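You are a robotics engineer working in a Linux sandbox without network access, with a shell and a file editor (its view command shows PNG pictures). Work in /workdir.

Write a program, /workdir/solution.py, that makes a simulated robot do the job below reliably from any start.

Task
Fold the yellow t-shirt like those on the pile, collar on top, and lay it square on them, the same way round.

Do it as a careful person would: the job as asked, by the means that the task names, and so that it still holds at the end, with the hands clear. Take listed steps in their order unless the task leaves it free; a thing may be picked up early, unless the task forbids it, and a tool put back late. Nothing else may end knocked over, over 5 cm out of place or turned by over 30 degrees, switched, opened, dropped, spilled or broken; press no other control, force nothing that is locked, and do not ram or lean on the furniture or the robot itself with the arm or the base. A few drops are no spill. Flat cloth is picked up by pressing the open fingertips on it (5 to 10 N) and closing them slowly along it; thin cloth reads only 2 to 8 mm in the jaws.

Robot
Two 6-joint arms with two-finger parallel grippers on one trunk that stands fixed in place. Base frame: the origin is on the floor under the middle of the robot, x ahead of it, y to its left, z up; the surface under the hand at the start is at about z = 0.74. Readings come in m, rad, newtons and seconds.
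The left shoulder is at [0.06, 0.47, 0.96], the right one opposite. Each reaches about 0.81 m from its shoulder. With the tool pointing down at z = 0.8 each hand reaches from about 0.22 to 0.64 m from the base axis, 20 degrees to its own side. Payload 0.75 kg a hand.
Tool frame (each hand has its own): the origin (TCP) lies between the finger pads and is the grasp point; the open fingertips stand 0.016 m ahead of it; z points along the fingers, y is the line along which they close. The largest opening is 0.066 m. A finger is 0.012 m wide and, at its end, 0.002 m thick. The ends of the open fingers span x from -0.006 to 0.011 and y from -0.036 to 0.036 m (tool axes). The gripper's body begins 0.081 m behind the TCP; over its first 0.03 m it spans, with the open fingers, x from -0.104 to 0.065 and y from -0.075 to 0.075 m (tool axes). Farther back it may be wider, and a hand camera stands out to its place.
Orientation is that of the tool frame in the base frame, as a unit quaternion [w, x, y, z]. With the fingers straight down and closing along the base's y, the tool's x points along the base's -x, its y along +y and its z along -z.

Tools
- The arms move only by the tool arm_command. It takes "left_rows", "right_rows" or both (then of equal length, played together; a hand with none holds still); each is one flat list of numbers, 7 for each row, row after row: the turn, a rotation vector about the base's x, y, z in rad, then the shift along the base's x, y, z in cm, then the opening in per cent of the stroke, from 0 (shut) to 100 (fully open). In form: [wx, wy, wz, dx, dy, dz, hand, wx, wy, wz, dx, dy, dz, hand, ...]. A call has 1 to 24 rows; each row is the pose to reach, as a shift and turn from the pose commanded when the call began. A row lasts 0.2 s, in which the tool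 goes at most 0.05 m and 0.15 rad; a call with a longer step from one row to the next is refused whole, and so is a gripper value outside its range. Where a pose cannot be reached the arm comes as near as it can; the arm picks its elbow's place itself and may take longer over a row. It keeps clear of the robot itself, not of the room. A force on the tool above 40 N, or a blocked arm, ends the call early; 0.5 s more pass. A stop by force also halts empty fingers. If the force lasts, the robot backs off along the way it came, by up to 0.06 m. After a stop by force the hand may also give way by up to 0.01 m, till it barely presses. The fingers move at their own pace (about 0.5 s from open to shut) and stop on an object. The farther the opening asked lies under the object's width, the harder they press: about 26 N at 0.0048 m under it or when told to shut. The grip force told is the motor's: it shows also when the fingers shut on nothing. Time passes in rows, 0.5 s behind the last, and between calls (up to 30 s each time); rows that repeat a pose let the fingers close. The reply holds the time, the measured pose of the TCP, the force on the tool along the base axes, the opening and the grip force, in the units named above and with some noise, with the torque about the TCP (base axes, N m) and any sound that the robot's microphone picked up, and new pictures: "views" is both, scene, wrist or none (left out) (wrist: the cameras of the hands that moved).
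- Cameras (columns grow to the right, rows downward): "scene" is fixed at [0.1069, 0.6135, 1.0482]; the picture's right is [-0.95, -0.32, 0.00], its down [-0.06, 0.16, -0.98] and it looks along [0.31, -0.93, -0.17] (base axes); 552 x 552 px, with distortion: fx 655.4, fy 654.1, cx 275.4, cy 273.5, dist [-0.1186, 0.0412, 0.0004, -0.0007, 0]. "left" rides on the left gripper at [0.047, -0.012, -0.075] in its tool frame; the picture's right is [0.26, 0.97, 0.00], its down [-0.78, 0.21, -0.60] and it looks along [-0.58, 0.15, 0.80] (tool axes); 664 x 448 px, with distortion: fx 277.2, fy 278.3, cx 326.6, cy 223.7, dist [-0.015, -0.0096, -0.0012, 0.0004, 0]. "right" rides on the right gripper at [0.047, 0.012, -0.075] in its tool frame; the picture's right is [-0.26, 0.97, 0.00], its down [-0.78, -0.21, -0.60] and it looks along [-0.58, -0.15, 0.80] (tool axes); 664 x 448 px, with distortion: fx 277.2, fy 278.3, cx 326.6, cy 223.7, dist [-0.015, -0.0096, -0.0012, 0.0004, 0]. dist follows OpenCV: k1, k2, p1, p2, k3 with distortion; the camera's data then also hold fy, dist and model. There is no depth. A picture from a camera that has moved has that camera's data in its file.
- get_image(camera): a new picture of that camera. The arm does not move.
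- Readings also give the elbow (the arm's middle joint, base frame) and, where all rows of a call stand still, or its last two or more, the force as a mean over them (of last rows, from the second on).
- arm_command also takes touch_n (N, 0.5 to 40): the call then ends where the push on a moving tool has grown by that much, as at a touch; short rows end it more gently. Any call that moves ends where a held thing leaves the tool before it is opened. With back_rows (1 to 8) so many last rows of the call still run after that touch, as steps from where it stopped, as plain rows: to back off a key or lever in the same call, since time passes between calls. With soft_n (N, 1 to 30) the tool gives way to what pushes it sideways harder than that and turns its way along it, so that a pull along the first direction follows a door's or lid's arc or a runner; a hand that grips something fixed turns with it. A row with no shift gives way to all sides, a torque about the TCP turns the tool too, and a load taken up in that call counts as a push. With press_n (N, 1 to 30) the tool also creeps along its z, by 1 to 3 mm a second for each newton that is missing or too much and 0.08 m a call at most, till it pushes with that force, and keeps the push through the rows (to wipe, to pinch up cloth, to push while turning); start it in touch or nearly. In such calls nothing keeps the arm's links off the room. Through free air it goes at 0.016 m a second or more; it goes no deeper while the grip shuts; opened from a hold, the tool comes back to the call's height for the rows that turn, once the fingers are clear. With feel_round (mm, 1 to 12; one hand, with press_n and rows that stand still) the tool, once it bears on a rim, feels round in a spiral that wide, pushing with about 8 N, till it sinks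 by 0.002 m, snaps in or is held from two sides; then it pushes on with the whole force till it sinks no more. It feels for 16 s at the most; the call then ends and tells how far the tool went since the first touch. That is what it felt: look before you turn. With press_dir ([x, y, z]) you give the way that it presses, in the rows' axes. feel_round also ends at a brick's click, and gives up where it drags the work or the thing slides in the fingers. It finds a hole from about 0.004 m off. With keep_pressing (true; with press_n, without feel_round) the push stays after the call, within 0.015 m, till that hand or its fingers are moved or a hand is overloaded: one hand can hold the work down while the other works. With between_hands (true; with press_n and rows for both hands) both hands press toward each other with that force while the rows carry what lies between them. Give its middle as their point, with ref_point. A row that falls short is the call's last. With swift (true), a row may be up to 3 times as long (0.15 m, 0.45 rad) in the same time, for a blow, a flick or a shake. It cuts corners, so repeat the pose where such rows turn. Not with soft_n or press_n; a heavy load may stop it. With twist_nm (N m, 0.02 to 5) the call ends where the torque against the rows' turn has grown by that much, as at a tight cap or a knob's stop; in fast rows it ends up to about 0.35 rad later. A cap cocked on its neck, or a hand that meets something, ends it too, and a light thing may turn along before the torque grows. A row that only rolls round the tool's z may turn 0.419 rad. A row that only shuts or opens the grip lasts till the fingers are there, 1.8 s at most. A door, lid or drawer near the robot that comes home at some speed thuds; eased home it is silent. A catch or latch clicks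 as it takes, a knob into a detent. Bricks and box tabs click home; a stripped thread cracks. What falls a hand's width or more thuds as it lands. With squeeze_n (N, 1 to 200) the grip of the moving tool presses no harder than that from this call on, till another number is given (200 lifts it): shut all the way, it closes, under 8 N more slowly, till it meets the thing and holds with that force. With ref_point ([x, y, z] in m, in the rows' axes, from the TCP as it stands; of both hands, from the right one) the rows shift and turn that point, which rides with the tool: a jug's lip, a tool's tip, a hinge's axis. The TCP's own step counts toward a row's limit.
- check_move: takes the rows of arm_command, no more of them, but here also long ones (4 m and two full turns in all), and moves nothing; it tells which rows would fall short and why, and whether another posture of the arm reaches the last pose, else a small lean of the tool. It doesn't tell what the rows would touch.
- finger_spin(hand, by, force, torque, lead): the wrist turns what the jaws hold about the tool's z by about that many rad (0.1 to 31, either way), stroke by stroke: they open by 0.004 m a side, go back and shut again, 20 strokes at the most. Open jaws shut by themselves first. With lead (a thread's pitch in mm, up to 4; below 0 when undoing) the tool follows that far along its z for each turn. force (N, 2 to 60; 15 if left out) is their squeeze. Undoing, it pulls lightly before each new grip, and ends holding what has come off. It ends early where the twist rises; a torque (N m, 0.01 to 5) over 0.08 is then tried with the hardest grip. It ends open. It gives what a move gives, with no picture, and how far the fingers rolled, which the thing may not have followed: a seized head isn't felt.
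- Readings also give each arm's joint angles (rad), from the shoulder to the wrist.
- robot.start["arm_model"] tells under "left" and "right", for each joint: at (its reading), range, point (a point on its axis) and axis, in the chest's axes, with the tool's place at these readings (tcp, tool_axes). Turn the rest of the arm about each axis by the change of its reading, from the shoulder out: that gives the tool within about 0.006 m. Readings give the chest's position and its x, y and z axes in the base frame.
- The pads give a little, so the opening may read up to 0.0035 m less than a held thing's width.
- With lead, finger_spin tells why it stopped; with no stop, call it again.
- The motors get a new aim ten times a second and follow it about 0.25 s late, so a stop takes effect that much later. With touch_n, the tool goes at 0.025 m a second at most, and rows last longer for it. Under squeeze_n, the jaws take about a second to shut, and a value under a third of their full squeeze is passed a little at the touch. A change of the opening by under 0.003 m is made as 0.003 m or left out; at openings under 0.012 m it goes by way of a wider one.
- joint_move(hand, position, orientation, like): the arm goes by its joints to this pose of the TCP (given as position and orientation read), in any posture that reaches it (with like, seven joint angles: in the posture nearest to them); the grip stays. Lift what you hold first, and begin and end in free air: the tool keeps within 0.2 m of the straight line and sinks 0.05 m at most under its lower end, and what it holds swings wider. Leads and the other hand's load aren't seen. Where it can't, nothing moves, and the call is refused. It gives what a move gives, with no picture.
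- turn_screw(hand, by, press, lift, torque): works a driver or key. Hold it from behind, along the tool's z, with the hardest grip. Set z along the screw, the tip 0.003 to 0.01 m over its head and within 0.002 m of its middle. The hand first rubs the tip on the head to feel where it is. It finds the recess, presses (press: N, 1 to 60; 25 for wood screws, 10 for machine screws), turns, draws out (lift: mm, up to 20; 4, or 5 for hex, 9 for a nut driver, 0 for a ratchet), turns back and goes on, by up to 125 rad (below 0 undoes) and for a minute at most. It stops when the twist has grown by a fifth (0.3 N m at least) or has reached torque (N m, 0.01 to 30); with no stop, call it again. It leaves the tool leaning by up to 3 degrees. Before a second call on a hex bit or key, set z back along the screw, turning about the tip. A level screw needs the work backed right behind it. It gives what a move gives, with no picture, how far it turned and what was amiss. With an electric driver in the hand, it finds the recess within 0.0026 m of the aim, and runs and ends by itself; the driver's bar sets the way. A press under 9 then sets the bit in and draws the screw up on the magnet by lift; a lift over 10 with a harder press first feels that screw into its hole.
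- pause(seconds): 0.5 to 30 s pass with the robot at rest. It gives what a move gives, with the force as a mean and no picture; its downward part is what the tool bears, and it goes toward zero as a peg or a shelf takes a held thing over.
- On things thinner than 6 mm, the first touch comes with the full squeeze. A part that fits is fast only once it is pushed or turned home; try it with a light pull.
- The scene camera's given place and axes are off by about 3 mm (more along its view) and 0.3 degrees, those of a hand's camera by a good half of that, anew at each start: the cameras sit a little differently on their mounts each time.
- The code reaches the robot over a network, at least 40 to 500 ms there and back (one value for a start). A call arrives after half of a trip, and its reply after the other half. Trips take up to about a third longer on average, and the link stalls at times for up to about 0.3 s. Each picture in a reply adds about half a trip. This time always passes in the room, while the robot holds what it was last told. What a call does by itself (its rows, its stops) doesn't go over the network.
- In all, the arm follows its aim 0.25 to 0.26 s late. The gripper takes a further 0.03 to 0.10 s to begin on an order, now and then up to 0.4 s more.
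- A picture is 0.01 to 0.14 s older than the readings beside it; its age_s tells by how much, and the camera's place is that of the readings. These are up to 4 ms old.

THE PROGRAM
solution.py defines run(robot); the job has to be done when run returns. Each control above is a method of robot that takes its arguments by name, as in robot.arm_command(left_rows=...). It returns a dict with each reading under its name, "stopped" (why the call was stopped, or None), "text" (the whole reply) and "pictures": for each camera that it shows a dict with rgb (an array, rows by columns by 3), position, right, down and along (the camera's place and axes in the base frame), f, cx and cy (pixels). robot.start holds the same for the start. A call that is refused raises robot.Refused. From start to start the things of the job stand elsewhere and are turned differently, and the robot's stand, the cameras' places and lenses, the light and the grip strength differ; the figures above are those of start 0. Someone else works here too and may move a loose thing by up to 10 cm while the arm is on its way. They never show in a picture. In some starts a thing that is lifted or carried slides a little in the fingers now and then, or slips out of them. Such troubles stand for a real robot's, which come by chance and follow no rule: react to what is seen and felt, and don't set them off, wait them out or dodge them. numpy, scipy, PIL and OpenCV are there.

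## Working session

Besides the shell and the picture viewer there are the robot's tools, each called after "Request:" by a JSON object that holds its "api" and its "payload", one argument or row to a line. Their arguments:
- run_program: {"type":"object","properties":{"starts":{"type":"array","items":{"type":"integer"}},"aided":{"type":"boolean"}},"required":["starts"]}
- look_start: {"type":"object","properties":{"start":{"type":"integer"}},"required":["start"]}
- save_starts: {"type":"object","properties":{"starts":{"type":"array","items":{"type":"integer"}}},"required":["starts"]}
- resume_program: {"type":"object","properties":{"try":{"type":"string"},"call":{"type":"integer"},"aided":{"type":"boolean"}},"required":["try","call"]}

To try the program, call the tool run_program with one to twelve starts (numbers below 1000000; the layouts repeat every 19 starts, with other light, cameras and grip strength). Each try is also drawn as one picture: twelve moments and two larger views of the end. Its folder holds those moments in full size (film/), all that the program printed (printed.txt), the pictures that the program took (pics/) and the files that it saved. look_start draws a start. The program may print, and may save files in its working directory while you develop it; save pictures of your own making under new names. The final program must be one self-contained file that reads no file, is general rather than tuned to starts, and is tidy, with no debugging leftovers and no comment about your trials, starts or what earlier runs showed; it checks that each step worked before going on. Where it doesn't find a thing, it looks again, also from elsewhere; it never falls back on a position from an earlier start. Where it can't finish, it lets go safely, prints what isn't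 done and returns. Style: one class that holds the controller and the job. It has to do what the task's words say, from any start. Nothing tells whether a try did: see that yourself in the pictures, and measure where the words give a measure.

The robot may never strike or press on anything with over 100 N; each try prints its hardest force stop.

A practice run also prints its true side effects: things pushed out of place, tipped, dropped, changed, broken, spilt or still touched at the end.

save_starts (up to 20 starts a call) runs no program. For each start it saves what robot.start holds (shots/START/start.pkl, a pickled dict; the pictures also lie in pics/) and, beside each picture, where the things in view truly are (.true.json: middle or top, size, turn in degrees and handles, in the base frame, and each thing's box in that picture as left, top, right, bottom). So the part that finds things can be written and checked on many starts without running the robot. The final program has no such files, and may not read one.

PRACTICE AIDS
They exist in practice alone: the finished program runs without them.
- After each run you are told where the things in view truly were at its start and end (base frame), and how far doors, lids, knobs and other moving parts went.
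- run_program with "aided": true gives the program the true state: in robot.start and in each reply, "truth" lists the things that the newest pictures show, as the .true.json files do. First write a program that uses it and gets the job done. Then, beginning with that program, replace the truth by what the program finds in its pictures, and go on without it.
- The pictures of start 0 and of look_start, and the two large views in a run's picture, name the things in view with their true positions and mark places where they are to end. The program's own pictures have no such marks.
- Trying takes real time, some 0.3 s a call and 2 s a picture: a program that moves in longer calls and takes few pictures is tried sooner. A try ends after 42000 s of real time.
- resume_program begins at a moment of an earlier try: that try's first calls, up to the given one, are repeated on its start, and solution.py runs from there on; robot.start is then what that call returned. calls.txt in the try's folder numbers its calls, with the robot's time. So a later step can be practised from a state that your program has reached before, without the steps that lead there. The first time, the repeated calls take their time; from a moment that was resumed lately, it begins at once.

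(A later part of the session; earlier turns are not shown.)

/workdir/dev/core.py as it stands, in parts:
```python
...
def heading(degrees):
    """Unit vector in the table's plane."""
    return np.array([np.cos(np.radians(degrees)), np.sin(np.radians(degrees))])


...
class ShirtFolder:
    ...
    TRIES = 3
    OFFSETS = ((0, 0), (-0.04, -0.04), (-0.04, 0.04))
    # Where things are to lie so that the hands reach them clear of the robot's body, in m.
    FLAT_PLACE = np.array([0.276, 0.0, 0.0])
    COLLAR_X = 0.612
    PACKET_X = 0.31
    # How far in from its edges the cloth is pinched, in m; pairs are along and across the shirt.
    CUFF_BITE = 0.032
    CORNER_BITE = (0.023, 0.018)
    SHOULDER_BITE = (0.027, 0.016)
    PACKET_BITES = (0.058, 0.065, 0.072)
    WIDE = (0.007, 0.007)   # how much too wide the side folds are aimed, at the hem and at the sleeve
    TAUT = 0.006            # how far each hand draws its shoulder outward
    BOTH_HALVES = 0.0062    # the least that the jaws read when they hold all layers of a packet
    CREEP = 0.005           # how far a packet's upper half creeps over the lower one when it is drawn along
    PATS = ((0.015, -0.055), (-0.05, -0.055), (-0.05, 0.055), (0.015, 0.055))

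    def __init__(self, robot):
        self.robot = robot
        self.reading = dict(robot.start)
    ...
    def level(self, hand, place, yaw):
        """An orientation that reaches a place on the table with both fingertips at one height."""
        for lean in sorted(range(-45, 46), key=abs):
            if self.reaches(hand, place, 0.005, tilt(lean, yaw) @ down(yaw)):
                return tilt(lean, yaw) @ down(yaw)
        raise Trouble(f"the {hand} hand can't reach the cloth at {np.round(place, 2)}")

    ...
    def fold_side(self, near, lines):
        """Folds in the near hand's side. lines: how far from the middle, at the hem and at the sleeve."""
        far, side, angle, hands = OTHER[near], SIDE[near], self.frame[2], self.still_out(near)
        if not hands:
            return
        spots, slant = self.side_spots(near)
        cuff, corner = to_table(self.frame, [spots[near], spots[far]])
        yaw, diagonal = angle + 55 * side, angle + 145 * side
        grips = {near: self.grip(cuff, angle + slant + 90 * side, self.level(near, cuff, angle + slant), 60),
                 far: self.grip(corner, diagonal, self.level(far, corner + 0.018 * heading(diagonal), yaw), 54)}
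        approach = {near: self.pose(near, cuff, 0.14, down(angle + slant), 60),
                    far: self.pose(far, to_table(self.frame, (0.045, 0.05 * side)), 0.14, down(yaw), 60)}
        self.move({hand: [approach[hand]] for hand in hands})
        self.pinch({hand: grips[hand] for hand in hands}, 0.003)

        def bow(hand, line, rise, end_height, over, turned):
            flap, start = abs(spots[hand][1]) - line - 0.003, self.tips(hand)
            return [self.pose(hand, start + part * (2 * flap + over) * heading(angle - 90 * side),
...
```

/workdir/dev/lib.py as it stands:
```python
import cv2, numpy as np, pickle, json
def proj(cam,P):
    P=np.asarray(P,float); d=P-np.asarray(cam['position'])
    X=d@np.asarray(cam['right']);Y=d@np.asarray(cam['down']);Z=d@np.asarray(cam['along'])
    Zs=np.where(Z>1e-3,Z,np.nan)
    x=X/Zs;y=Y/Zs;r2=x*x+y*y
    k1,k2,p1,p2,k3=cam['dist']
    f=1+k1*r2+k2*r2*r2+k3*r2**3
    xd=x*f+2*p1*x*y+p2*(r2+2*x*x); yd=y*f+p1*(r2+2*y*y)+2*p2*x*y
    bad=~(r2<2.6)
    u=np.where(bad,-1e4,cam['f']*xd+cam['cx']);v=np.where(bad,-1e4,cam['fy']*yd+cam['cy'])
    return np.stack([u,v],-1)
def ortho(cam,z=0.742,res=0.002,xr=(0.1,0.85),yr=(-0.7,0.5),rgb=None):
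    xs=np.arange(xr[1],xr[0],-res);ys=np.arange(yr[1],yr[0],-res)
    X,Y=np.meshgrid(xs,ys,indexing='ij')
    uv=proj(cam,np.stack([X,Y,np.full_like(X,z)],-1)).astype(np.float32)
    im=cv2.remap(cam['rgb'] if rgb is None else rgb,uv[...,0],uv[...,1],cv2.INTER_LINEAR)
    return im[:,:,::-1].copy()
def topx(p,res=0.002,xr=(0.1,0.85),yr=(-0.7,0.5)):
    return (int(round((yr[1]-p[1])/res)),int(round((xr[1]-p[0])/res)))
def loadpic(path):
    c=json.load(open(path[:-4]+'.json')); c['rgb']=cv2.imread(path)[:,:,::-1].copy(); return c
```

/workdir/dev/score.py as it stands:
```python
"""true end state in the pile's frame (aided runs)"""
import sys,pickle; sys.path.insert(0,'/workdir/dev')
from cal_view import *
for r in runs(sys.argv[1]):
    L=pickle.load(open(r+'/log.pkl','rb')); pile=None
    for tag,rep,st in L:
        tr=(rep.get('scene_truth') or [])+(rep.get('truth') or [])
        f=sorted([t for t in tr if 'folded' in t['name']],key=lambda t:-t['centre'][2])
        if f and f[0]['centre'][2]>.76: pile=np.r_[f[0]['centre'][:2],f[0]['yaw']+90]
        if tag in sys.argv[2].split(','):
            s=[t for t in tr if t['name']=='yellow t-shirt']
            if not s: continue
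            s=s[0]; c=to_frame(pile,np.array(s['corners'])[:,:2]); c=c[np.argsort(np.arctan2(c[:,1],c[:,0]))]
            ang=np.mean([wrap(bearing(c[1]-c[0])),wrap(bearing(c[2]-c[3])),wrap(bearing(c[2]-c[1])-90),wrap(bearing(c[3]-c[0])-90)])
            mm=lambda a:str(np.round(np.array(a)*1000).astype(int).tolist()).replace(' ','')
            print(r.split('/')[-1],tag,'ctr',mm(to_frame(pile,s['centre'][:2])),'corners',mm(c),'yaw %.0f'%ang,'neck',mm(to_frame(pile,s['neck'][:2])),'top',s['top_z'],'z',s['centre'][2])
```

```bash
cd /workdir && export OMP_NUM_THREADS=1 && for d in runs/024_start*; do echo $d $(grep -E '^(side|back|pinch|hung|laid|packet|spun|withdraw|sq2)' $d/notes.txt | sed 's/t=[0-9]*//; s/None//' | tr '\n' ' '); done; python3 dev/score.py '024_*' end; python3 dev/over.py '024_*' 3
```

```text
runs/024_start100 pinch1 [0.0036,0.0019] side1 [0.278,-0.017,1.661] [0.246,0.245,0.247,0.33,0.259] pinch2 [0.0034,0.0029] side2 [0.278,-0.017,1.661] [0.174,0.172,0.174,0.173,0.175] back [0.401,-0.005,0.281,0.425,0.175] pinch3 [0.0036,0.0041] hung [0.0034,0.0036] laid [0.0034,0.0036] packet [0.396,-0.007,181.638,0.215,0.197] spun [0.412,-0.123,-8.537,0.214,0.189] [0.362,-0.392,-11.588] pinch4 [0.0086] sq2 [0.008,0.002,1.0]
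runs/024_start101 pinch1 [0.0054,0.003] side1 [0.279,-0.018,2.048] [0.252,0.248,0.245,0.326,0.258] pinch2 [0.0051,0.0036] side2 [0.279,-0.018,2.048] [0.173,0.17,0.169,0.166,0.171] back [0.399,-0.006,0.584,0.422,0.172] pinch3 [0.0051,0.0054] hung [0.0045,0.0045] laid [0.0045,0.0045] packet [0.4,-0.004,181.192,0.21,0.187] spun [0.395,-0.143,3.872,0.211,0.185] [0.409,-0.398,3.22] pinch4 [0.0099] sq2 [0.006,0.006,3.0]
runs/024_start102 pinch1 [0.0043,0.0024] side1 [0.275,-0.02,1.804] [0.247,0.248,0.248,0.33,0.262] pinch2 [0.0029,0.0029] side2 [0.275,-0.02,1.804] [0.178,0.177,0.176,0.175,0.179] back [0.398,-0.005,0.069,0.425,0.177] pinch3 [0.0043,0.0034] hung [0.0035,0.0031] laid [0.0035,0.0031] packet [0.394,-0.011,181.074,0.213,0.198] spun [0.344,-0.094,-4.393,0.21,0.185] [0.335,-0.362,-0.72] pinch4 [0.0083] sq2 [0.002,-0.002,-1.0]
runs/024_start103 pinch1 [0.0034,0.0024] side1 [0.277,-0.014,1.423] [0.25,0.249,0.248,0.327,0.26] pinch2 [0.0036,0.0034] side2 [0.277,-0.014,1.423] [0.178,0.178,0.175,0.17,0.173] back [0.399,-0.004,0.742,0.426,0.176] pinch3 [0.0036,0.0046] hung [0.0034,0.0038] laid [0.0034,0.0038] packet [0.399,-0.01,181.499,0.21,0.197] spun [0.445,-0.182,-14.402,0.209,0.193] [0.344,-0.434,-22.704] pinch4 [0.0084] sq2 [0.004,-0.002,1.0]
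runs/024_start104 pinch1 [0.0035,0.0014] side1 [0.274,-0.023,2.765] [0.246,0.243,0.243,0.325,0.264] pinch2 [0.0042,0.0023] side2 [0.274,-0.023,2.765] [0.167,0.164,0.166,0.168,0.172] back [0.402,-0.003,0.485,0.422,0.165] pinch3 [0.0054,0.005] hung [0.0029,0.0026] laid [0.0029,0.0026] packet [0.393,-0.005,181.252,0.214,0.191] spun [0.371,-0.17,14.964,0.211,0.181] [0.424,-0.433,12.245] pinch4 [0.0096] sq2 [0.008,-0.004,3.0]
runs/024_start105 pinch1 [0.0057,0.0018] side1 [0.274,-0.026,3.145] [0.242,0.244,0.243,0.325,0.268] pinch2 [0.0036,0.0032] side2 [0.274,-0.026,3.145] [0.173,0.172,0.172,0.175,0.178] back [0.398,-0.004,0.599,0.428,0.172] pinch3 [0.0027,0.0069] hung [0.0027,0.0036] laid [0.0027,0.0036] packet [0.389,-0.013,181.135,0.21,0.199] spun [0.312,-0.18,18.233,0.21,0.188] [0.38,-0.442,24.047] pinch4 [0.008] sq2 [0.0,-0.006,1.0]
runs/024_start106 pinch1 [0.0051,0.0029] side1 [0.273,-0.021,2.193] [0.226,0.237,0.242,0.326,0.261] pinch2 [0.0048,0.0033] side2 [0.273,-0.021,2.193] [0.169,0.166,0.167,0.168,0.171] back [0.401,-0.006,-0.023,0.423,0.168] pinch3 [0.0051,0.004] hung [0.0044,0.0033] laid [0.0044,0.0033] packet [0.399,-0.011,180.949,0.205,0.193] spun [0.385,-0.154,-1.161,0.204,0.189] [0.357,-0.427,-5.506] pinch4 [0.0086] sq2 [0.012,0.006,1.0]
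runs/024_start107 pinch1 [0.0048,0.0024] side1 [0.279,-0.023,2.415] [0.247,0.246,0.246,0.326,0.26] pinch2 [0.0048,0.0032] side2 [0.279,-0.023,2.415] [0.169,0.17,0.171,0.166,0.172] back [0.4,-0.004,-0.415,0.423,0.172] pinch3 [0.0064,0.008] hung [0.0032,0.0032] laid [0.0032,0.0028] packet [0.391,0.0,181.614,0.212,0.202] spun [0.41,-0.164,-3.383,0.207,0.193] [0.403,-0.436,-2.253] pinch4 [0.0084] sq2 [0.0,-0.008,5.0]
runs/024_start109 pinch1 [0.0037,0.002] side1 [0.278,-0.022,2.81] [0.25,0.248,0.247,0.325,0.263] pinch2 [0.0041,0.0027] side2 [0.278,-0.022,2.81] [0.176,0.174,0.175,0.172,0.175] back [0.402,-0.002,0.581,0.424,0.174] pinch3 [0.0054,0.0041] hung [0.0031,0.0037] laid [0.0027,0.0037] packet [0.396,-0.011,182.62,0.22,0.198] spun [0.309,-0.169,16.957,0.222,0.19] [0.386,-0.429,17.857] pinch4 [0.0085] sq2 [0.004,-0.008,0.0]
runs/024_start111 pinch1 [0.0038,0.002] side1 [0.276,-0.027,2.424] [0.243,0.242,0.239,0.326,0.257] pinch2 [0.0044,0.0025] side2 [0.276,-0.027,2.424] [0.166,0.164,0.165,0.17,0.174] back [0.399,-0.004,0.321,0.424,0.166] pinch3 [0.0035,0.0038] hung [0.0034,0.0037] laid [0.0034,0.0037] packet [0.394,-0.003,182.799,0.21,0.198] spun [0.408,-0.128,-2.259,0.208,0.192] [0.4,-0.407,-2.754] pinch4 [0.0088] sq2 [0.008,0.006,-1.0]
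runs/024_start95 pinch1 [0.0042,0.0018] withdraw achieve Trouble('the cloth has slipped out of the fingers') side1 [0.274,-0.018,1.607] [0.247,0.251,0.249,0.33,0.267] pinch2 [0.0048,0.0033] side2 [0.274,-0.018,1.607] [0.177,0.177,0.175,0.174,0.175] back [0.398,-0.005,-0.186,0.428,0.177] pinch3 [0.0039,0.0042] hung [0.0033,0.0036] laid [0.0033,0.0036] packet [0.397,-0.015,180.067,0.21,0.197] spun [0.362,-0.165,-0.863,0.207,0.195] [0.364,-0.437,1.775] pinch4 [0.0081] sq2 [0.014,0.01,-5.0]
runs/024_start97 pinch1 [0.0036,0.0031] side1 [0.275,-0.018,1.791] [0.246,0.241,0.239,0.324,0.251] pinch2 [0.0037,0.0037] side2 [0.275,-0.018,1.791] [0.174,0.169,0.167,0.169,0.173] back [0.402,-0.005,0.419,0.42,0.168] pinch3 [0.0068,0.0037] hung [0.0032,0.0037] laid [0.0031,0.0037] packet [0.395,-0.008,179.953,0.21,0.19] spun [0.32,-0.107,3.32,0.21,0.183] [0.325,-0.367,4.731] pinch4 [0.0094] sq2 [0.004,0.016,1.0]
024_start95 end ctr [-4,8] corners [[-93,-76],[92,-98],[104,107],[-92,107]] yaw -2 neck [103,-5] top 0.818 z 0.794
024_start97 end ctr [-6,2] corners [[-94,-77],[96,-86],[97,95],[-100,99]] yaw -1 neck [103,0] top 0.82 z 0.794
024_start100 end ctr [-4,-1] corners [[-89,-90],[107,-80],[88,101],[-104,87]] yaw 5 neck [106,-5] top 0.82 z 0.795
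024_start101 end ctr [-5,0] corners [[-88,-93],[106,-74],[91,103],[-107,92]] yaw 5 neck [105,1] top 0.819 z 0.793
024_start102 end ctr [-5,-3] corners [[-100,-87],[97,-88],[95,90],[-95,90]] yaw -0 neck [102,-15] top 0.82 z 0.794
024_start103 end ctr [-8,-1] corners [[-99,-88],[91,-100],[98,94],[-100,90]] yaw -1 neck [100,-13] top 0.816 z 0.794
024_start104 end ctr [-6,-7] corners [[-85,-90],[101,-84],[94,93],[-105,75]] yaw 4 neck [98,3] top 0.821 z 0.795
024_start105 end ctr [-5,-5] corners [[-93,-95],[111,-82],[81,95],[-109,79]] yaw 6 neck [103,8] top 0.819 z 0.794
024_start106 end ctr [-5,0] corners [[-85,-91],[100,-85],[93,108],[-101,86]] yaw 4 neck [101,-7] top 0.819 z 0.795
024_start107 end ctr [-11,-7] corners [[-85,-109],[93,-84],[79,102],[-116,71]] yaw 8 neck [101,-2] top 0.818 z 0.794
024_start109 end ctr [-7,-2] corners [[-103,-92],[103,-89],[88,97],[-105,85]] yaw 2 neck [105,-6] top 0.812 z 0.793
024_start111 end ctr [-2,0] corners [[-79,-95],[101,-81],[96,103],[-101,92]] yaw 4 neck [107,-9] top 0.821 z 0.795
```

View /workdir/dev/s.png

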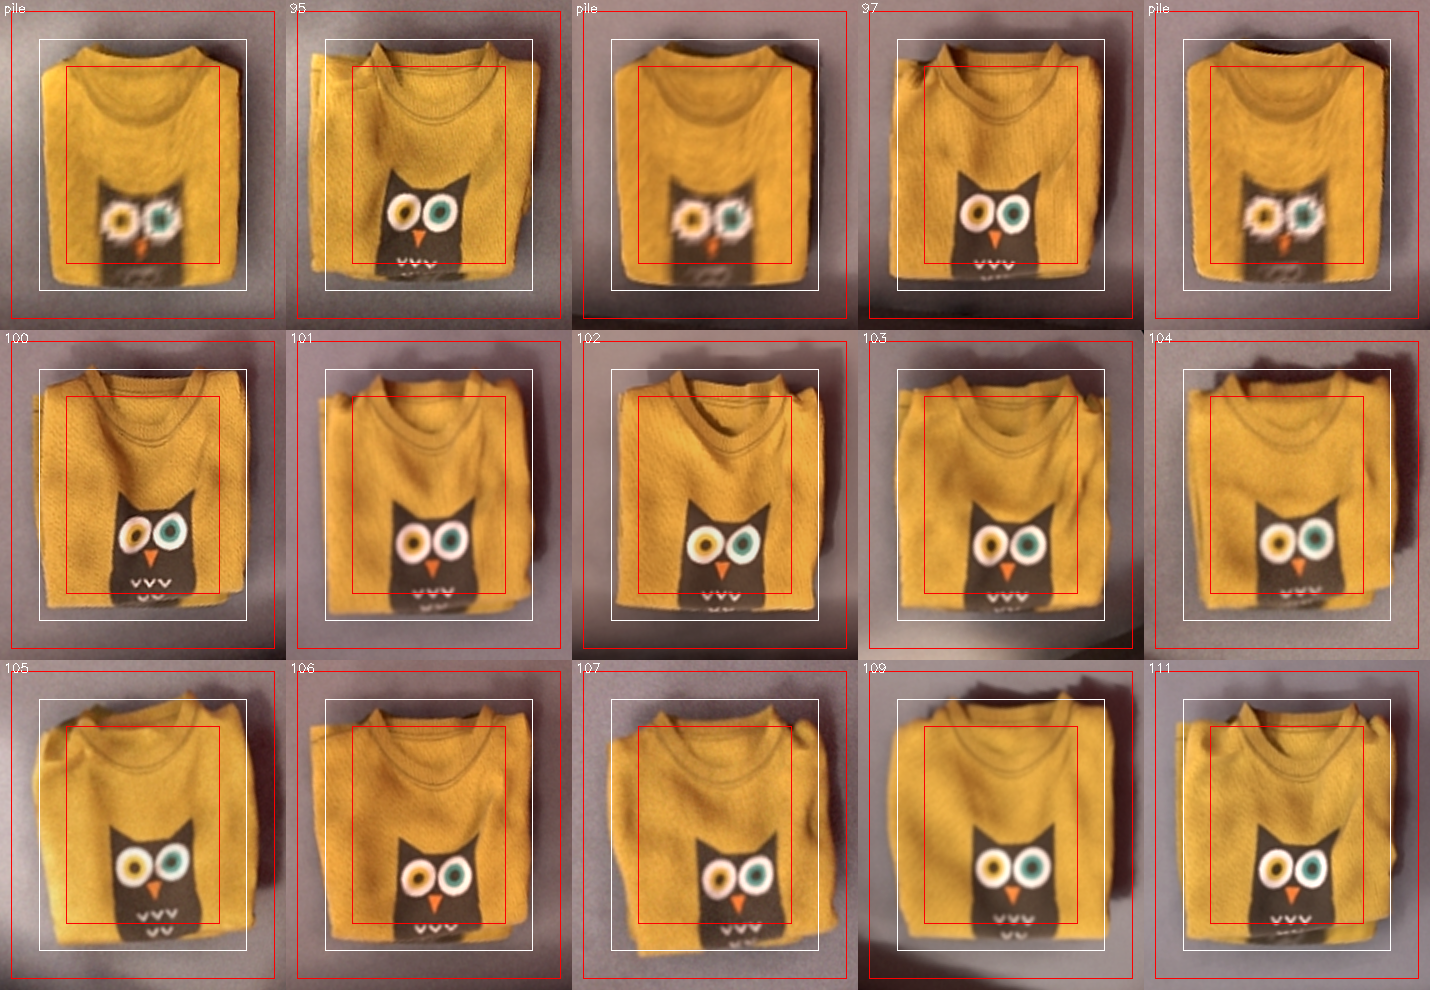

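```bash
cd /workdir && export OMP_NUM_THREADS=1 && grep -n -B9 -A8 '== withdraw' runs/024_start95/trace.txt | cut -c1-200; grep -h '^pinch[12]' runs/02[234]_start*/notes.txt | python3 -c "
import sys,ast,numpy as np
d={}
for l in sys.stdin:
    a=l.split(); d.setdefault(a[0],[]).append(ast.literal_eval(a[2]))
for k,v in d.items():
    v=np.array([x for x in v if len(x)==2])*1000; print(k,v.mean(0).round(1),np.sort(v[:,0]).round(1)[:8],np.sort(v[:,1]).round(1)[:12])
"; cat dev/t12.py; python3 dev/t12.py '024_*'; python3 dev/cal_view.py '024_*' 330 side1:left:.24,.76,-.15,.27 side2:left:.24,.76,-.15,.13 /3
```

```text
40-   r tip=[ 0.592 -0.222  0.002] aim-p=[-0. -0. -5.] dR=[-0.  0. -0.] F=[-4.3, -2.1, 9.3] w=0.0393
41-   l tip=[ 0.3   -0.166  0.003] aim-p=[-4.  1. -5.] dR=[1. 1. 0.] F=[-2.5, 7.2, 8.2] w=0.0354
42-t=44.3 real=374 rows=8 {'press_n': 7, 'press_dir': [0, 0, -1]} stop=None
43-   r tip=[ 0.604 -0.21   0.003] aim-p=[-2.  4. -5.] dR=[0. 1. 0.] F=[-12.9, -7.8, 9.0] w=0.0042
44-   l tip=[ 0.308 -0.165  0.003] aim-p=[ 3. 10. -5.] dR=[2. 1. 1.] F=[0.6, -5.9, 8.3] w=0.0018
45-== pinch1 t=44 [0.0042,0.0018]
46-t=47.7 real=530 rows=12 {} stop=None
47-   r tip=[ 0.595 -0.01   0.026] aim-p=[3. 3. 6.] dR=[ 0. -1. -0.] F=[-5.0, -3.8, 2.5] w=0.0039
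48-   l tip=[ 0.306 -0.066  0.002] aim-p=[-0. -4. 22.] dR=[-2.  0. -1.] F=[3.5, -9.0, -2.9] w=0.0003
49:== withdraw t=48 achieve Trouble('the cloth has slipped out of the fingers')
50-t=49.6 real=612 rows=1 {} stop=None
51-   r tip=[ 0.596 -0.01   0.025] aim-p=[-0. -0.  1.] dR=[-0. -0. -0.] F=[-4.2, -4.5, 3.6] w=0.0039
52-t=51.8 real=702 rows=3 {} stop=None
53-   l tip=[ 0.308 -0.068  0.008] aim-p=[-2.  2. -6.] dR=[ 1.  0. -0.] F=[1.7, -3.0, -2.4] w=0.039
54-   r tip=[ 0.595 -0.009  0.025] aim-p=[ 0. -0.  1.] dR=[-0. -0.  0.] F=[-12.0, -8.4, 2.4] w=0.0393
55-t=53.3 real=769 rows=3 {} stop=None
56-   l tip=[ 0.306 -0.068  0.131] aim-p=[0. 1. 4.] dR=[-0. -1. -0.] F=[1.5, -1.0, -4.2] w=0.0393
57-   r tip=[ 0.594 -0.01   0.113] aim-p=[ 1. -0. 24.] dR=[ 1. -1. -0.] F=[0.5, 0.6, -4.5] w=0.0393
pinch1 [4.3 2.2] [3.2 3.4 3.4 3.4 3.5 3.6 3.6 3.6] [1.4 1.4 1.5 1.5 1.7 1.7 1.7 1.8 1.8 1.8 1.9 1.9]
pinch2 [4.3 3.1] [2.9 3.4 3.5 3.6 3.6 3.6 3.7 3.7] [2.1 2.2 2.3 2.4 2.4 2.5 2.5 2.7 2.7 2.9 2.9 2.9]
import sys,pickle; sys.path.insert(0,'/workdir/dev')
from cal_view import *
def shirt(rep):
    s=[t for t in (rep.get('scene_truth') or [])+(rep.get('truth') or []) if t['name']=='yellow t-shirt']; return s[0] if s else None
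def own(s,rough):
    F=np.r_[s['centre'][:2],rough]; c=to_frame(F,np.array(s['corners'])[:,:2]); c=c[np.argsort(np.arctan2(c[:,1],c[:,0]))]
    F[2]+=np.mean([wrap(bearing(c[1]-c[0])),wrap(bearing(c[2]-c[3])),wrap(bearing(c[2]-c[1])-90),wrap(bearing(c[3]-c[0])-90)]); return F
rows=[]
for r in runs(sys.argv[1]):
    L=pickle.load(open(r+'/log.pkl','rb')); T={}
    for i,(tag,rep,st) in enumerate(L): T.setdefault(tag,i)
    out=[]
    for tag in('packet','spun','end'):
        rep,st=L[T[tag]][1:]; s=shirt(rep); F=own(s,st['frame'][2]); hem=to_frame(F,np.array(s['own_corners'])[:2,:2]).mean(0); nk=to_frame(F,s['neck'][:2]); out+=[(nk[1]-hem[1])*1e3,nk[1]*1e3]
        if tag=='spun': Fs=F; Fv=st['frame']; P=st['pile']['frame']
    i=[i for i,x in enumerate(L) if x[0].startswith('pinch')][-1]; g=restore(L,i); tip=to_frame(Fs,g.tips('right')); R=g.true_pose('right')[1]
    i=[i for i,x in enumerate(L) if x[0].startswith('lay')][-1]; g=restore(L,i); tip2=to_frame(P,g.tips('right')); R2=g.true_pose('right')[1]
    row=[*out,*(tip*1e3),wrap(Fs[2]-Fv[2]),wrap(Fs[2]-P[2]),to_frame(P,Fs[:2])[0]*1e3,wrap(bearing(R[:2,1])-90-Fs[2]),wrap(bearing(R2[:2,1])-90-P[2]),*(tip2*1e3),wrap(F[2]-P[2]),*(to_frame(P,F[:2])*1e3)]
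    rows.append(row); print(r.split('/')[-1].ljust(12),' '.join('%5.0f'%x for x in row))
print(' '*12,' '.join(x.rjust(5) for x in 'shP nkP shS nkS shE nkE gripU gripV t-v t-p stU gYaw eYaw endU endV YAW U V'.split()))
a=np.array(rows); print('mean'.ljust(12),' '.join('%5.1f'%x for x in a.mean(0))); print('sd'.ljust(12),' '.join('%5.1f'%x for x in a.std(0)))
print('r(yaw)'.ljust(12),' '.join('%5.2f'%np.corrcoef(a[:,k],a[:,-3])[0,1] for k in range(a.shape[1])))
024_start95     -0     3    -2     1   -11    -8    28   -41    -1    -4    -3     0     0    19   -51    -3    -3     9
024_start97      1    -1     3     0     3    -0    30   -32     0    -1     7    -1     0    19   -45    -0    -5     2
024_start100    -5    -7    -8    -8    -9   -13    29   -37     3     6   -17    -3     0    17   -50     5    -7    -0
024_start101    -8    -3    -8    -6   -10    -8    25   -40     3     3    -6    -3     0    18   -46     5    -3     2
024_start102   -10    -3   -15    -9   -17   -11    30   -34     0    -3    -5    -1     0    18   -47     0    -2    -1
024_start103    -9    -2   -13    -8   -16   -10    32   -40    -1     8   -16    -0     0    18   -49    -1    -7    -1
024_start104     9     8    11     9     9     2    28   -35    -1     2    -7     0     0    15   -43     4    -9    -2
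024_start105    -1    -2     3    -0     2     2    20   -42     4    -2    38    -5    -1    14   -46     5    -6    -1
024_start106     1     1    -3    -4   -13   -15    24   -34     0     5    -4    -1     1    18   -48     3    -2    -1
024_start107   -13    -8   -15   -11   -15   -10    25   -42     1    -0    -9    -1     1    18   -51     7    -6    -2
024_start109    -6    -2    -4    -4    -6    -8    31   -42     0    -1    -6    -1     0    18   -47     1    -9     4
024_start111     5     1    -1    -4    -5   -17    26   -39     2     2   -11    -2     1    19   -50     4     0     3
               shP   nkP   shS   nkS   shE   nkE gripU gripV   t-v   t-p   stU  gYaw  eYaw  endU  endV   YAW     U     V
mean          -2.8  -1.2  -4.4  -3.6  -7.4  -8.1  27.3 -38.3   0.8   1.2  -3.1  -1.5   0.2  17.7 -47.8   2.5  -5.0   0.9
sd             6.2   4.0   7.6   5.3   7.9   6.1   3.3   3.3   1.6   3.4  13.8   1.6   0.3   1.5   2.4   2.9   2.9   3.0
r(yaw)       -0.05 -0.35  0.00 -0.17  0.13 -0.04 -0.57 -0.13  0.64  0.25  0.08 -0.59 -0.01 -0.48  0.03  1.00 -0.12 -0.62
```

View /workdir/dev/s.png

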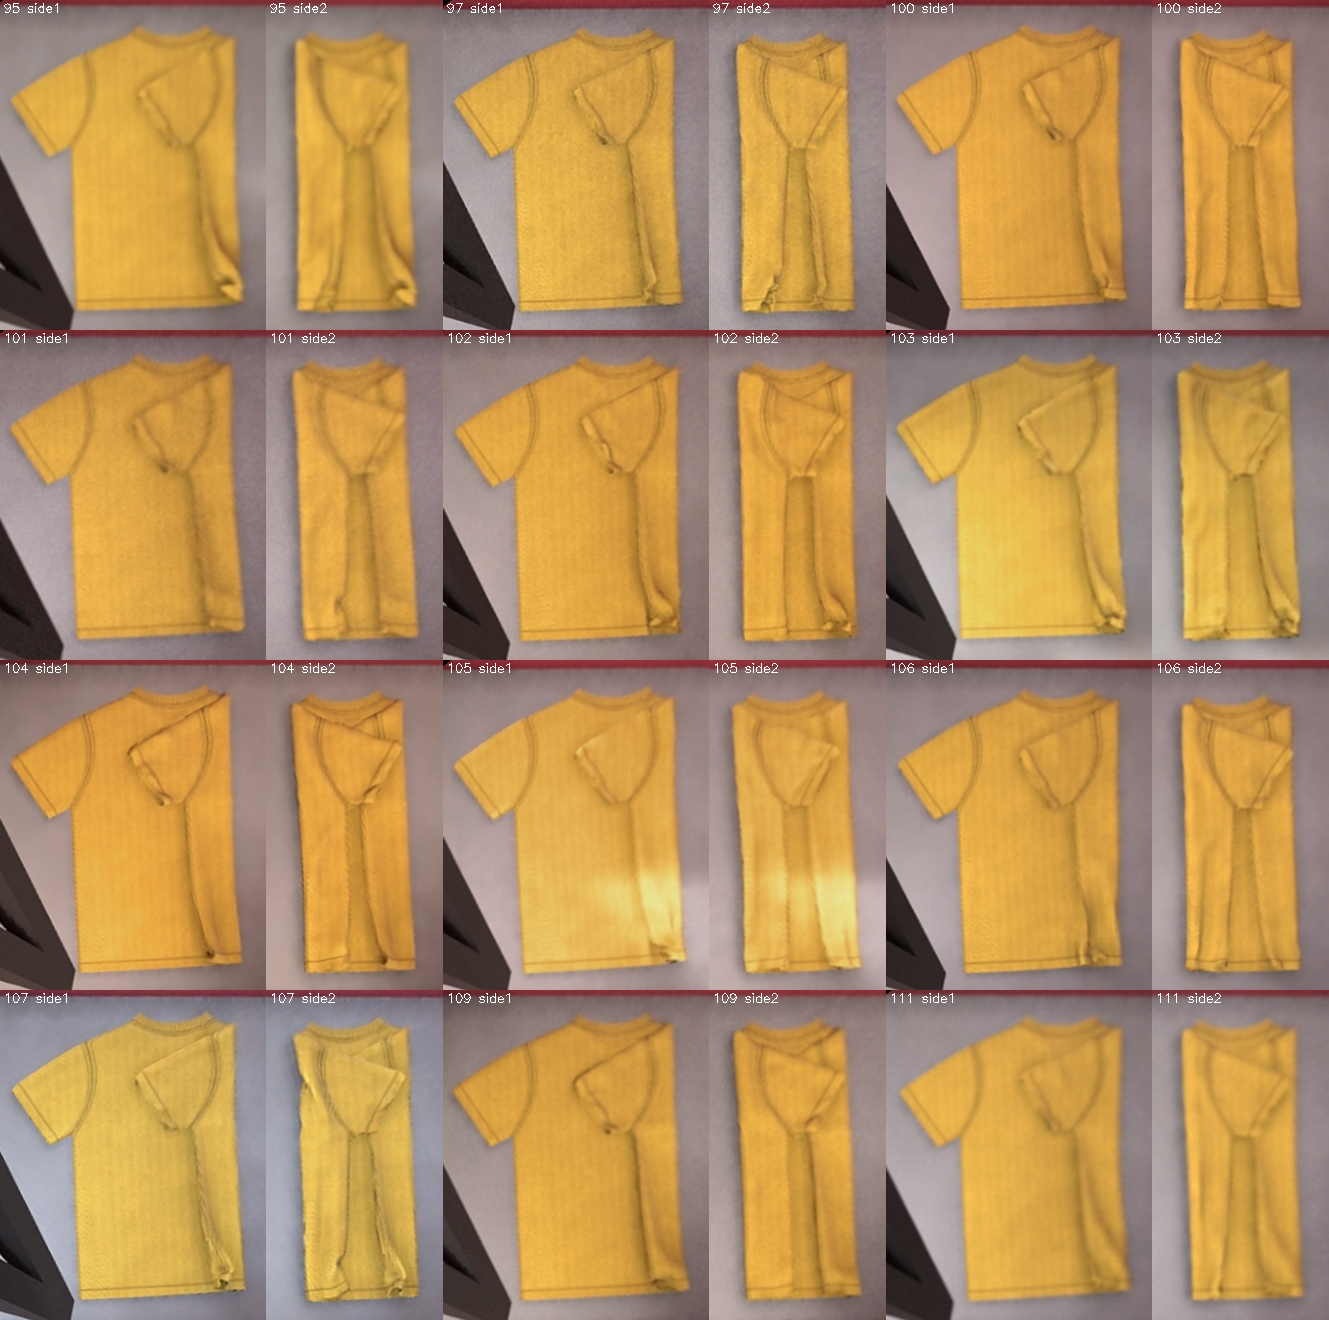

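```bash
cd /workdir && export OMP_NUM_THREADS=1 && python3 dev/t12.py '022_*' | tail -4; python3 dev/t12.py '022_*,023_*,024_*' | tail -4; grep -n "CREEP\|middle = self.span" dev/core_022.py dev/core.py; awk 'length>120 {print FILENAME": "FNR": "length}' dev/core.py | wc -l; python3 -m pyflakes dev/core.py 2>&1 | head
```

```text
               shP   nkP   shS   nkS   shE   nkE gripU gripV   t-v   t-p   stU  gYaw  eYaw  endU  endV   YAW     U     V
mean          -5.8  -3.6  -6.7  -5.7 -10.0  -8.4  24.4 -43.3   1.3   0.0  -1.5  -1.9   0.1  15.8 -51.6   1.5  -3.9   1.7
sd             9.9   4.0   9.5   3.7   9.7   4.7   2.9   2.9   1.5   3.4  14.4   1.6   0.4   2.4   2.9   3.8   3.2   4.1
r(yaw)       -0.69 -0.33 -0.66 -0.34 -0.69 -0.19 -0.44 -0.13  0.21  0.02  0.28 -0.16  0.08 -0.16  0.13  1.00 -0.50 -0.17
               shP   nkP   shS   nkS   shE   nkE gripU gripV   t-v   t-p   stU  gYaw  eYaw  endU  endV   YAW     U     V
mean          -3.6  -2.9  -4.8  -5.2  -7.5  -7.4  25.9 -41.2   1.1   0.6  -1.8  -1.7   0.2  17.0 -49.9   1.9  -4.2   1.3
sd             7.8   4.2   7.9   4.8   8.8   5.7   3.8   3.9   1.5   3.4  18.0   1.6   0.3   2.3   3.0   3.1   3.7   3.8
r(yaw)       -0.31 -0.18 -0.28 -0.16 -0.24 -0.13 -0.20  0.10  0.19  0.21  0.04 -0.16  0.13 -0.05  0.17  1.00 -0.41 -0.33
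dev/core_022.py:865:        middle = self.span(points, 0, hem + 0.03).mean()
dev/core.py:113:    CREEP = 0.005           # how far a packet's upper half creeps over the lower one when it is drawn along
dev/core.py:868:        middle = self.span(points, 0, hem + 0.03).mean() - self.CREEP
20
python3.13: No module named pyflakes
```

```bash
cd /workdir && export OMP_NUM_THREADS=1 && cat dev/zoom.py | head -30; ZW=260 ZH=130 python3 dev/zoom.py '024_*' end 3
```

```text
"""zoom.py runglob tag,tag [perRow]: scene camera crops round the shirt"""
import sys,pickle; sys.path.insert(0,'/workdir/dev')
from cal_view import *
ims=[]; W,H=int(__import__("os").environ.get("ZW",320)),int(__import__("os").environ.get("ZH",190))
for r in runs(sys.argv[1]):
    L=pickle.load(open(r+'/log.pkl','rb'))
    for tag in sys.argv[2].split(','):
        idx=[i for i,x in enumerate(L) if x[0]==tag]; im=np.zeros((H,W,3),np.uint8)
        if idx:
            i=idx[0]; c=L[picture(L,i,'scene')][1]['pictures']['scene']; st=L[i][2]
            p=np.r_[st['pile']['frame'][:2],.8 if tag[:3]!='lay' else .83] if tag[:2] in('en','sq','la') else np.r_[st['frame'][:2],.77]
            if tag.startswith('side'): p=np.r_[to_table(st['frame'],(.22,0)),.76]
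            u=proj(c,p[None])[0]; s=W/(c['f']*(.55 if tag.startswith('side') else .37)/np.linalg.norm(p-c['position']))
            im=cv2.warpAffine(c['rgb'][...,::-1].copy(),np.array([[s,0,W/2-s*u[0]],[0,s,H/2-s*u[1]]]),(W,H),flags=cv2.INTER_CUBIC)
            im=np.clip(im*min(2.2,235/max(np.percentile(im[...,2],97),1)),0,255).astype(np.uint8)
        cv2.putText(im,r.split('start')[1]+' '+tag,(3,12),0,.42,(255,255,255)); ims.append(im)
n=int(sys.argv[3]) if len(sys.argv)>3 else 4
while len(ims)%n: ims.append(ims[0]*0)
cv2.imwrite('/workdir/dev/s.png',np.vstack([np.hstack(ims[i:i+n]) for i in range(0,len(ims),n)]))
```

View /workdir/dev/s.png

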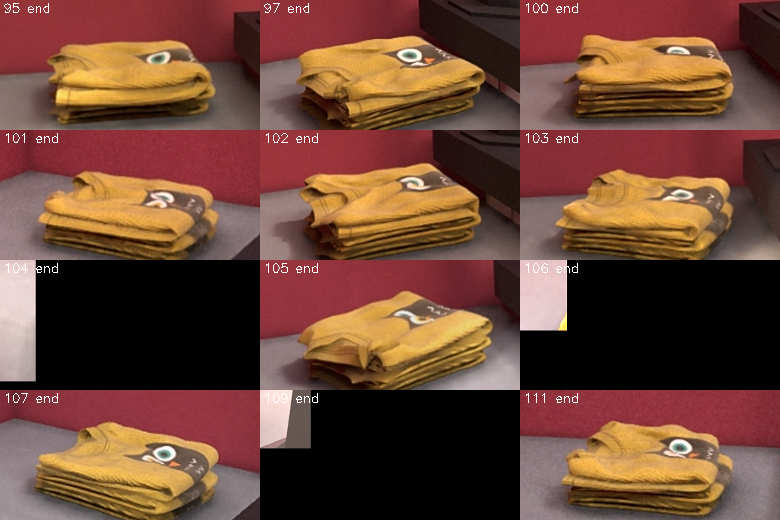

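```bash
cd /workdir && python3 - <<'E'
s=open('dev/core.py').read()
def rep(a,b):
    global s
    assert s.count(a)==1,(s.count(a),a); s=s.replace(a,b)
rep("CORNER_BITE = (0.023, 0.018)","CORNER_BITE = (0.025, 0.02)")
rep("self.level(far, corner + 0.018 * heading(diagonal), yaw), 54)","self.level(far, corner + 0.019 * heading(diagonal), yaw), 58)")
rep("WIDE = (0.007, 0.007) ","WIDE = (0.007, 0.008) ")
rep("CREEP = 0.005 ","CREEP = 0.008 ")
open('dev/core.py','w').write(s)
E
awk 'length>120 {print FNR": "$0}' dev/core.py
python3 - <<'E'
import ast,re
s=open('/workdir/dev/core.py').read(); t=ast.parse(s)
names=set()
for n in ast.walk(t):
    if isinstance(n,(ast.FunctionDef,ast.ClassDef)): names.add(n.name)
    if isinstance(n,ast.Name) and isinstance(n.ctx,ast.Store): names.add(n.id)
    if isinstance(n,ast.Attribute) and isinstance(n.ctx,ast.Store): names.add(n.attr)
print('once only:',[n for n in names if len(re.findall(r'\b'+n+r'\b',s))<2])
for f in ast.walk(t):
    if isinstance(f,ast.FunctionDef):
        st={n.id for n in ast.walk(f) if isinstance(n,ast.Name) and isinstance(n.ctx,ast.Store)}|{a.arg for a in f.args.args}
        ld={n.id for n in ast.walk(f) if isinstance(n,ast.Name) and isinstance(n.ctx,ast.Load)}
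        if st-ld-{'_','self'}: print(f.name,st-ld-{'_','self'})
E
head -c 1500 runs/024_start95/calls.txt; echo; cat runs/024_start95/pics/$(ls runs/024_start95/pics | grep right.json | tail -1)
```

```text
302:                                yellow=np.clip((green - blue) / np.minimum(green + blue + 10, 280) / 0.44, 0, 1) * (green > 18))
393:             weights = np.r_[usable(values) / (1 + (now / scale) ** 2) / max(scale / 2, 1.5), np.ones(len(prior(values)))]
411:         frames = [np.r_[middle - heading(angle) * moments["m10"] / moments["m00"], angle] for angle in range(-180, 180, 6)]
510:         near = self.filled(view.tcp[:2] + 0.1 * heading(np.arange(0, 360, 15)).T) & seen & ~self.widened(self.pile.area, 0.05)
566:             return min((to_frame(self.pile.frame, piece) for piece in pieces), key=lambda piece: np.linalg.norm(piece.mean(0)))
572:         misses = np.array([((np.maximum(before, packet + shifts @ heading(bearings)) - now) ** 2).mean(1) for packet in packets])
608:             return self.above(grip.anchor + reach[:2], height + abs(reach[2]), grip.rotation), grip.rotation, grip.opening
640:         """Opens the hands and takes them along steps (shift in the shirt's frame, rise, opening) from where they are."""
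645:             paths[hand] = [self.pose(hand, to_table(np.r_[tips[:2], self.frame[2]], (u, v)), tips[2] - self.table + rise,
670:         self.hover({hand: [self.pose(hand, way[0][0] - [0, 0.04], 0.22, down(yaw / 2), 100), at(*way[0], height + 0.06)]}, 2 * height)
676:         self.settle({hand: [at(place, by, height + 0.06), self.pose(hand, place - [0.02, 0.03], 0.2, down((yaw + by) / 2), 100)]})
711:         spots = {hand: ((0.78 if by_collar else 0.22) * length, SIDE[hand] * 0.78 * self.shape[self.HEM, 1]) for hand in HANDS}
718:         self.press({hand: [(self.aim[hand][0] + np.r_[1.1 * (ends[hand] - starts[hand]), 0], None, None)] for hand in HANDS},
725:         guess = np.r_[self.cells(self.cloth).mean(0) - heading(self.frame[2]) * moments["m10"] / moments["m00"], self.frame[2]]
828:         return np.all(np.abs(np.r_[to_table(self.frame, (self.folded.length / 2, 0)), self.frame[2]] - [self.COLLAR_X, 0, 0])
850:             grips[hand] = self.grip(anchor, outward, turned(hand, first_slant, aside, -5), 100 * (bite + 0.018) / self.STROKE)
851:         self.move({hand: [self.pose(hand, to_table(self.frame, spots[hand] + [-0.06, 0.07 * SIDE[hand]]), 0.15, grip.rotation, 70)]
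862:         follow([(start - 0.005, middle, 0.05, first_slant, 0), (start - 0.005, 0, 0.56 * length, 0, 10)], hold=1, views="wrist")
913:         own, model = self.pattern(views[1], self.frame, 0.02), self.pattern(self.pile.view, self.pile.frame, self.pile.height)
980:         self.shove([(to_table(self.pile.frame, -shift), 0), (to_table(self.pile.frame, beyond), by + np.clip(by, -8, 8))],
once only: ['NAPE', 'SHOULDER', '__init__', 'ARMPIT']
1 2.4 s arm_command
2 7.5 s arm_command
3 11.4 s arm_command
4 20.5 s arm_command
5 22.3 s arm_command
6 24.1 s arm_command
7 26.2 s arm_command
8 28.2 s arm_command
9 32.1 s arm_command
10 35.6 s arm_command
11 37.7 s arm_command
12 39.6 s arm_command
13 41.8 s arm_command
14 44.3 s arm_command
15 47.7 s arm_command
16 48.2 s get_image
17 49.6 s arm_command
18 51.8 s arm_command
19 53.3 s arm_command
20 57.2 s arm_command
21 58.2 s get_image
22 61.9 s arm_command
23 64.0 s arm_command
24 65.8 s arm_command
25 68.1 s arm_command
26 70.7 s arm_command
27 74.4 s arm_command
28 75.7 s arm_command
29 78.3 s arm_command
30 81.8 s arm_command
31 82.8 s get_image
32 86.7 s arm_command
33 88.5 s arm_command
34 90.2 s arm_command
35 92.2 s arm_command
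36 94.4 s arm_command
37 97.3 s arm_command
38 102.7 s arm_command
39 104.5 s arm_command
40 106.4 s arm_command
41 108.6 s arm_command
42 111.2 s arm_command
43 114.1 s arm_command
44 118.5 s arm_command
45 120.0 s arm_command
46 123.3 s arm_command
47 126.9 s arm_command
48 128.1 s get_image
49 134.1 s arm_command
50 135.9 s arm_command
51 137.6 s arm_command
52 143.4 s arm_command
53 145.4 s arm_command
54 148.3 s arm_command
55 151.3 s arm_command
56 152.3 s get_image
57 155.7 s arm_command
58 157.5 s arm_command
59 159.2 s arm_command
60 161.4 s arm_command
61 164.0 s arm_command
62 165.6 s arm_command
63 169.8 s arm_command
64 171.0 s arm_command
65 173.9 s arm_command
66 177.7 s arm_command
67 178.6 s get_image
68 182.2 s arm_comm
{"position": [0.3738, -0.3866, 1.307], "right": [0.992, 0.1208, -0.0368], "down": [0.1062, -0.9559, -0.2739], "along": [-0.0683, 0.2678, -0.961], "f": 277.2, "cx": 326.6, "cy": 223.7, "fy": 278.3, "dist": [-0.015, -0.0096, -0.0012, 0.0004, 0], "model": "radial", "age_s": 0.082}
```

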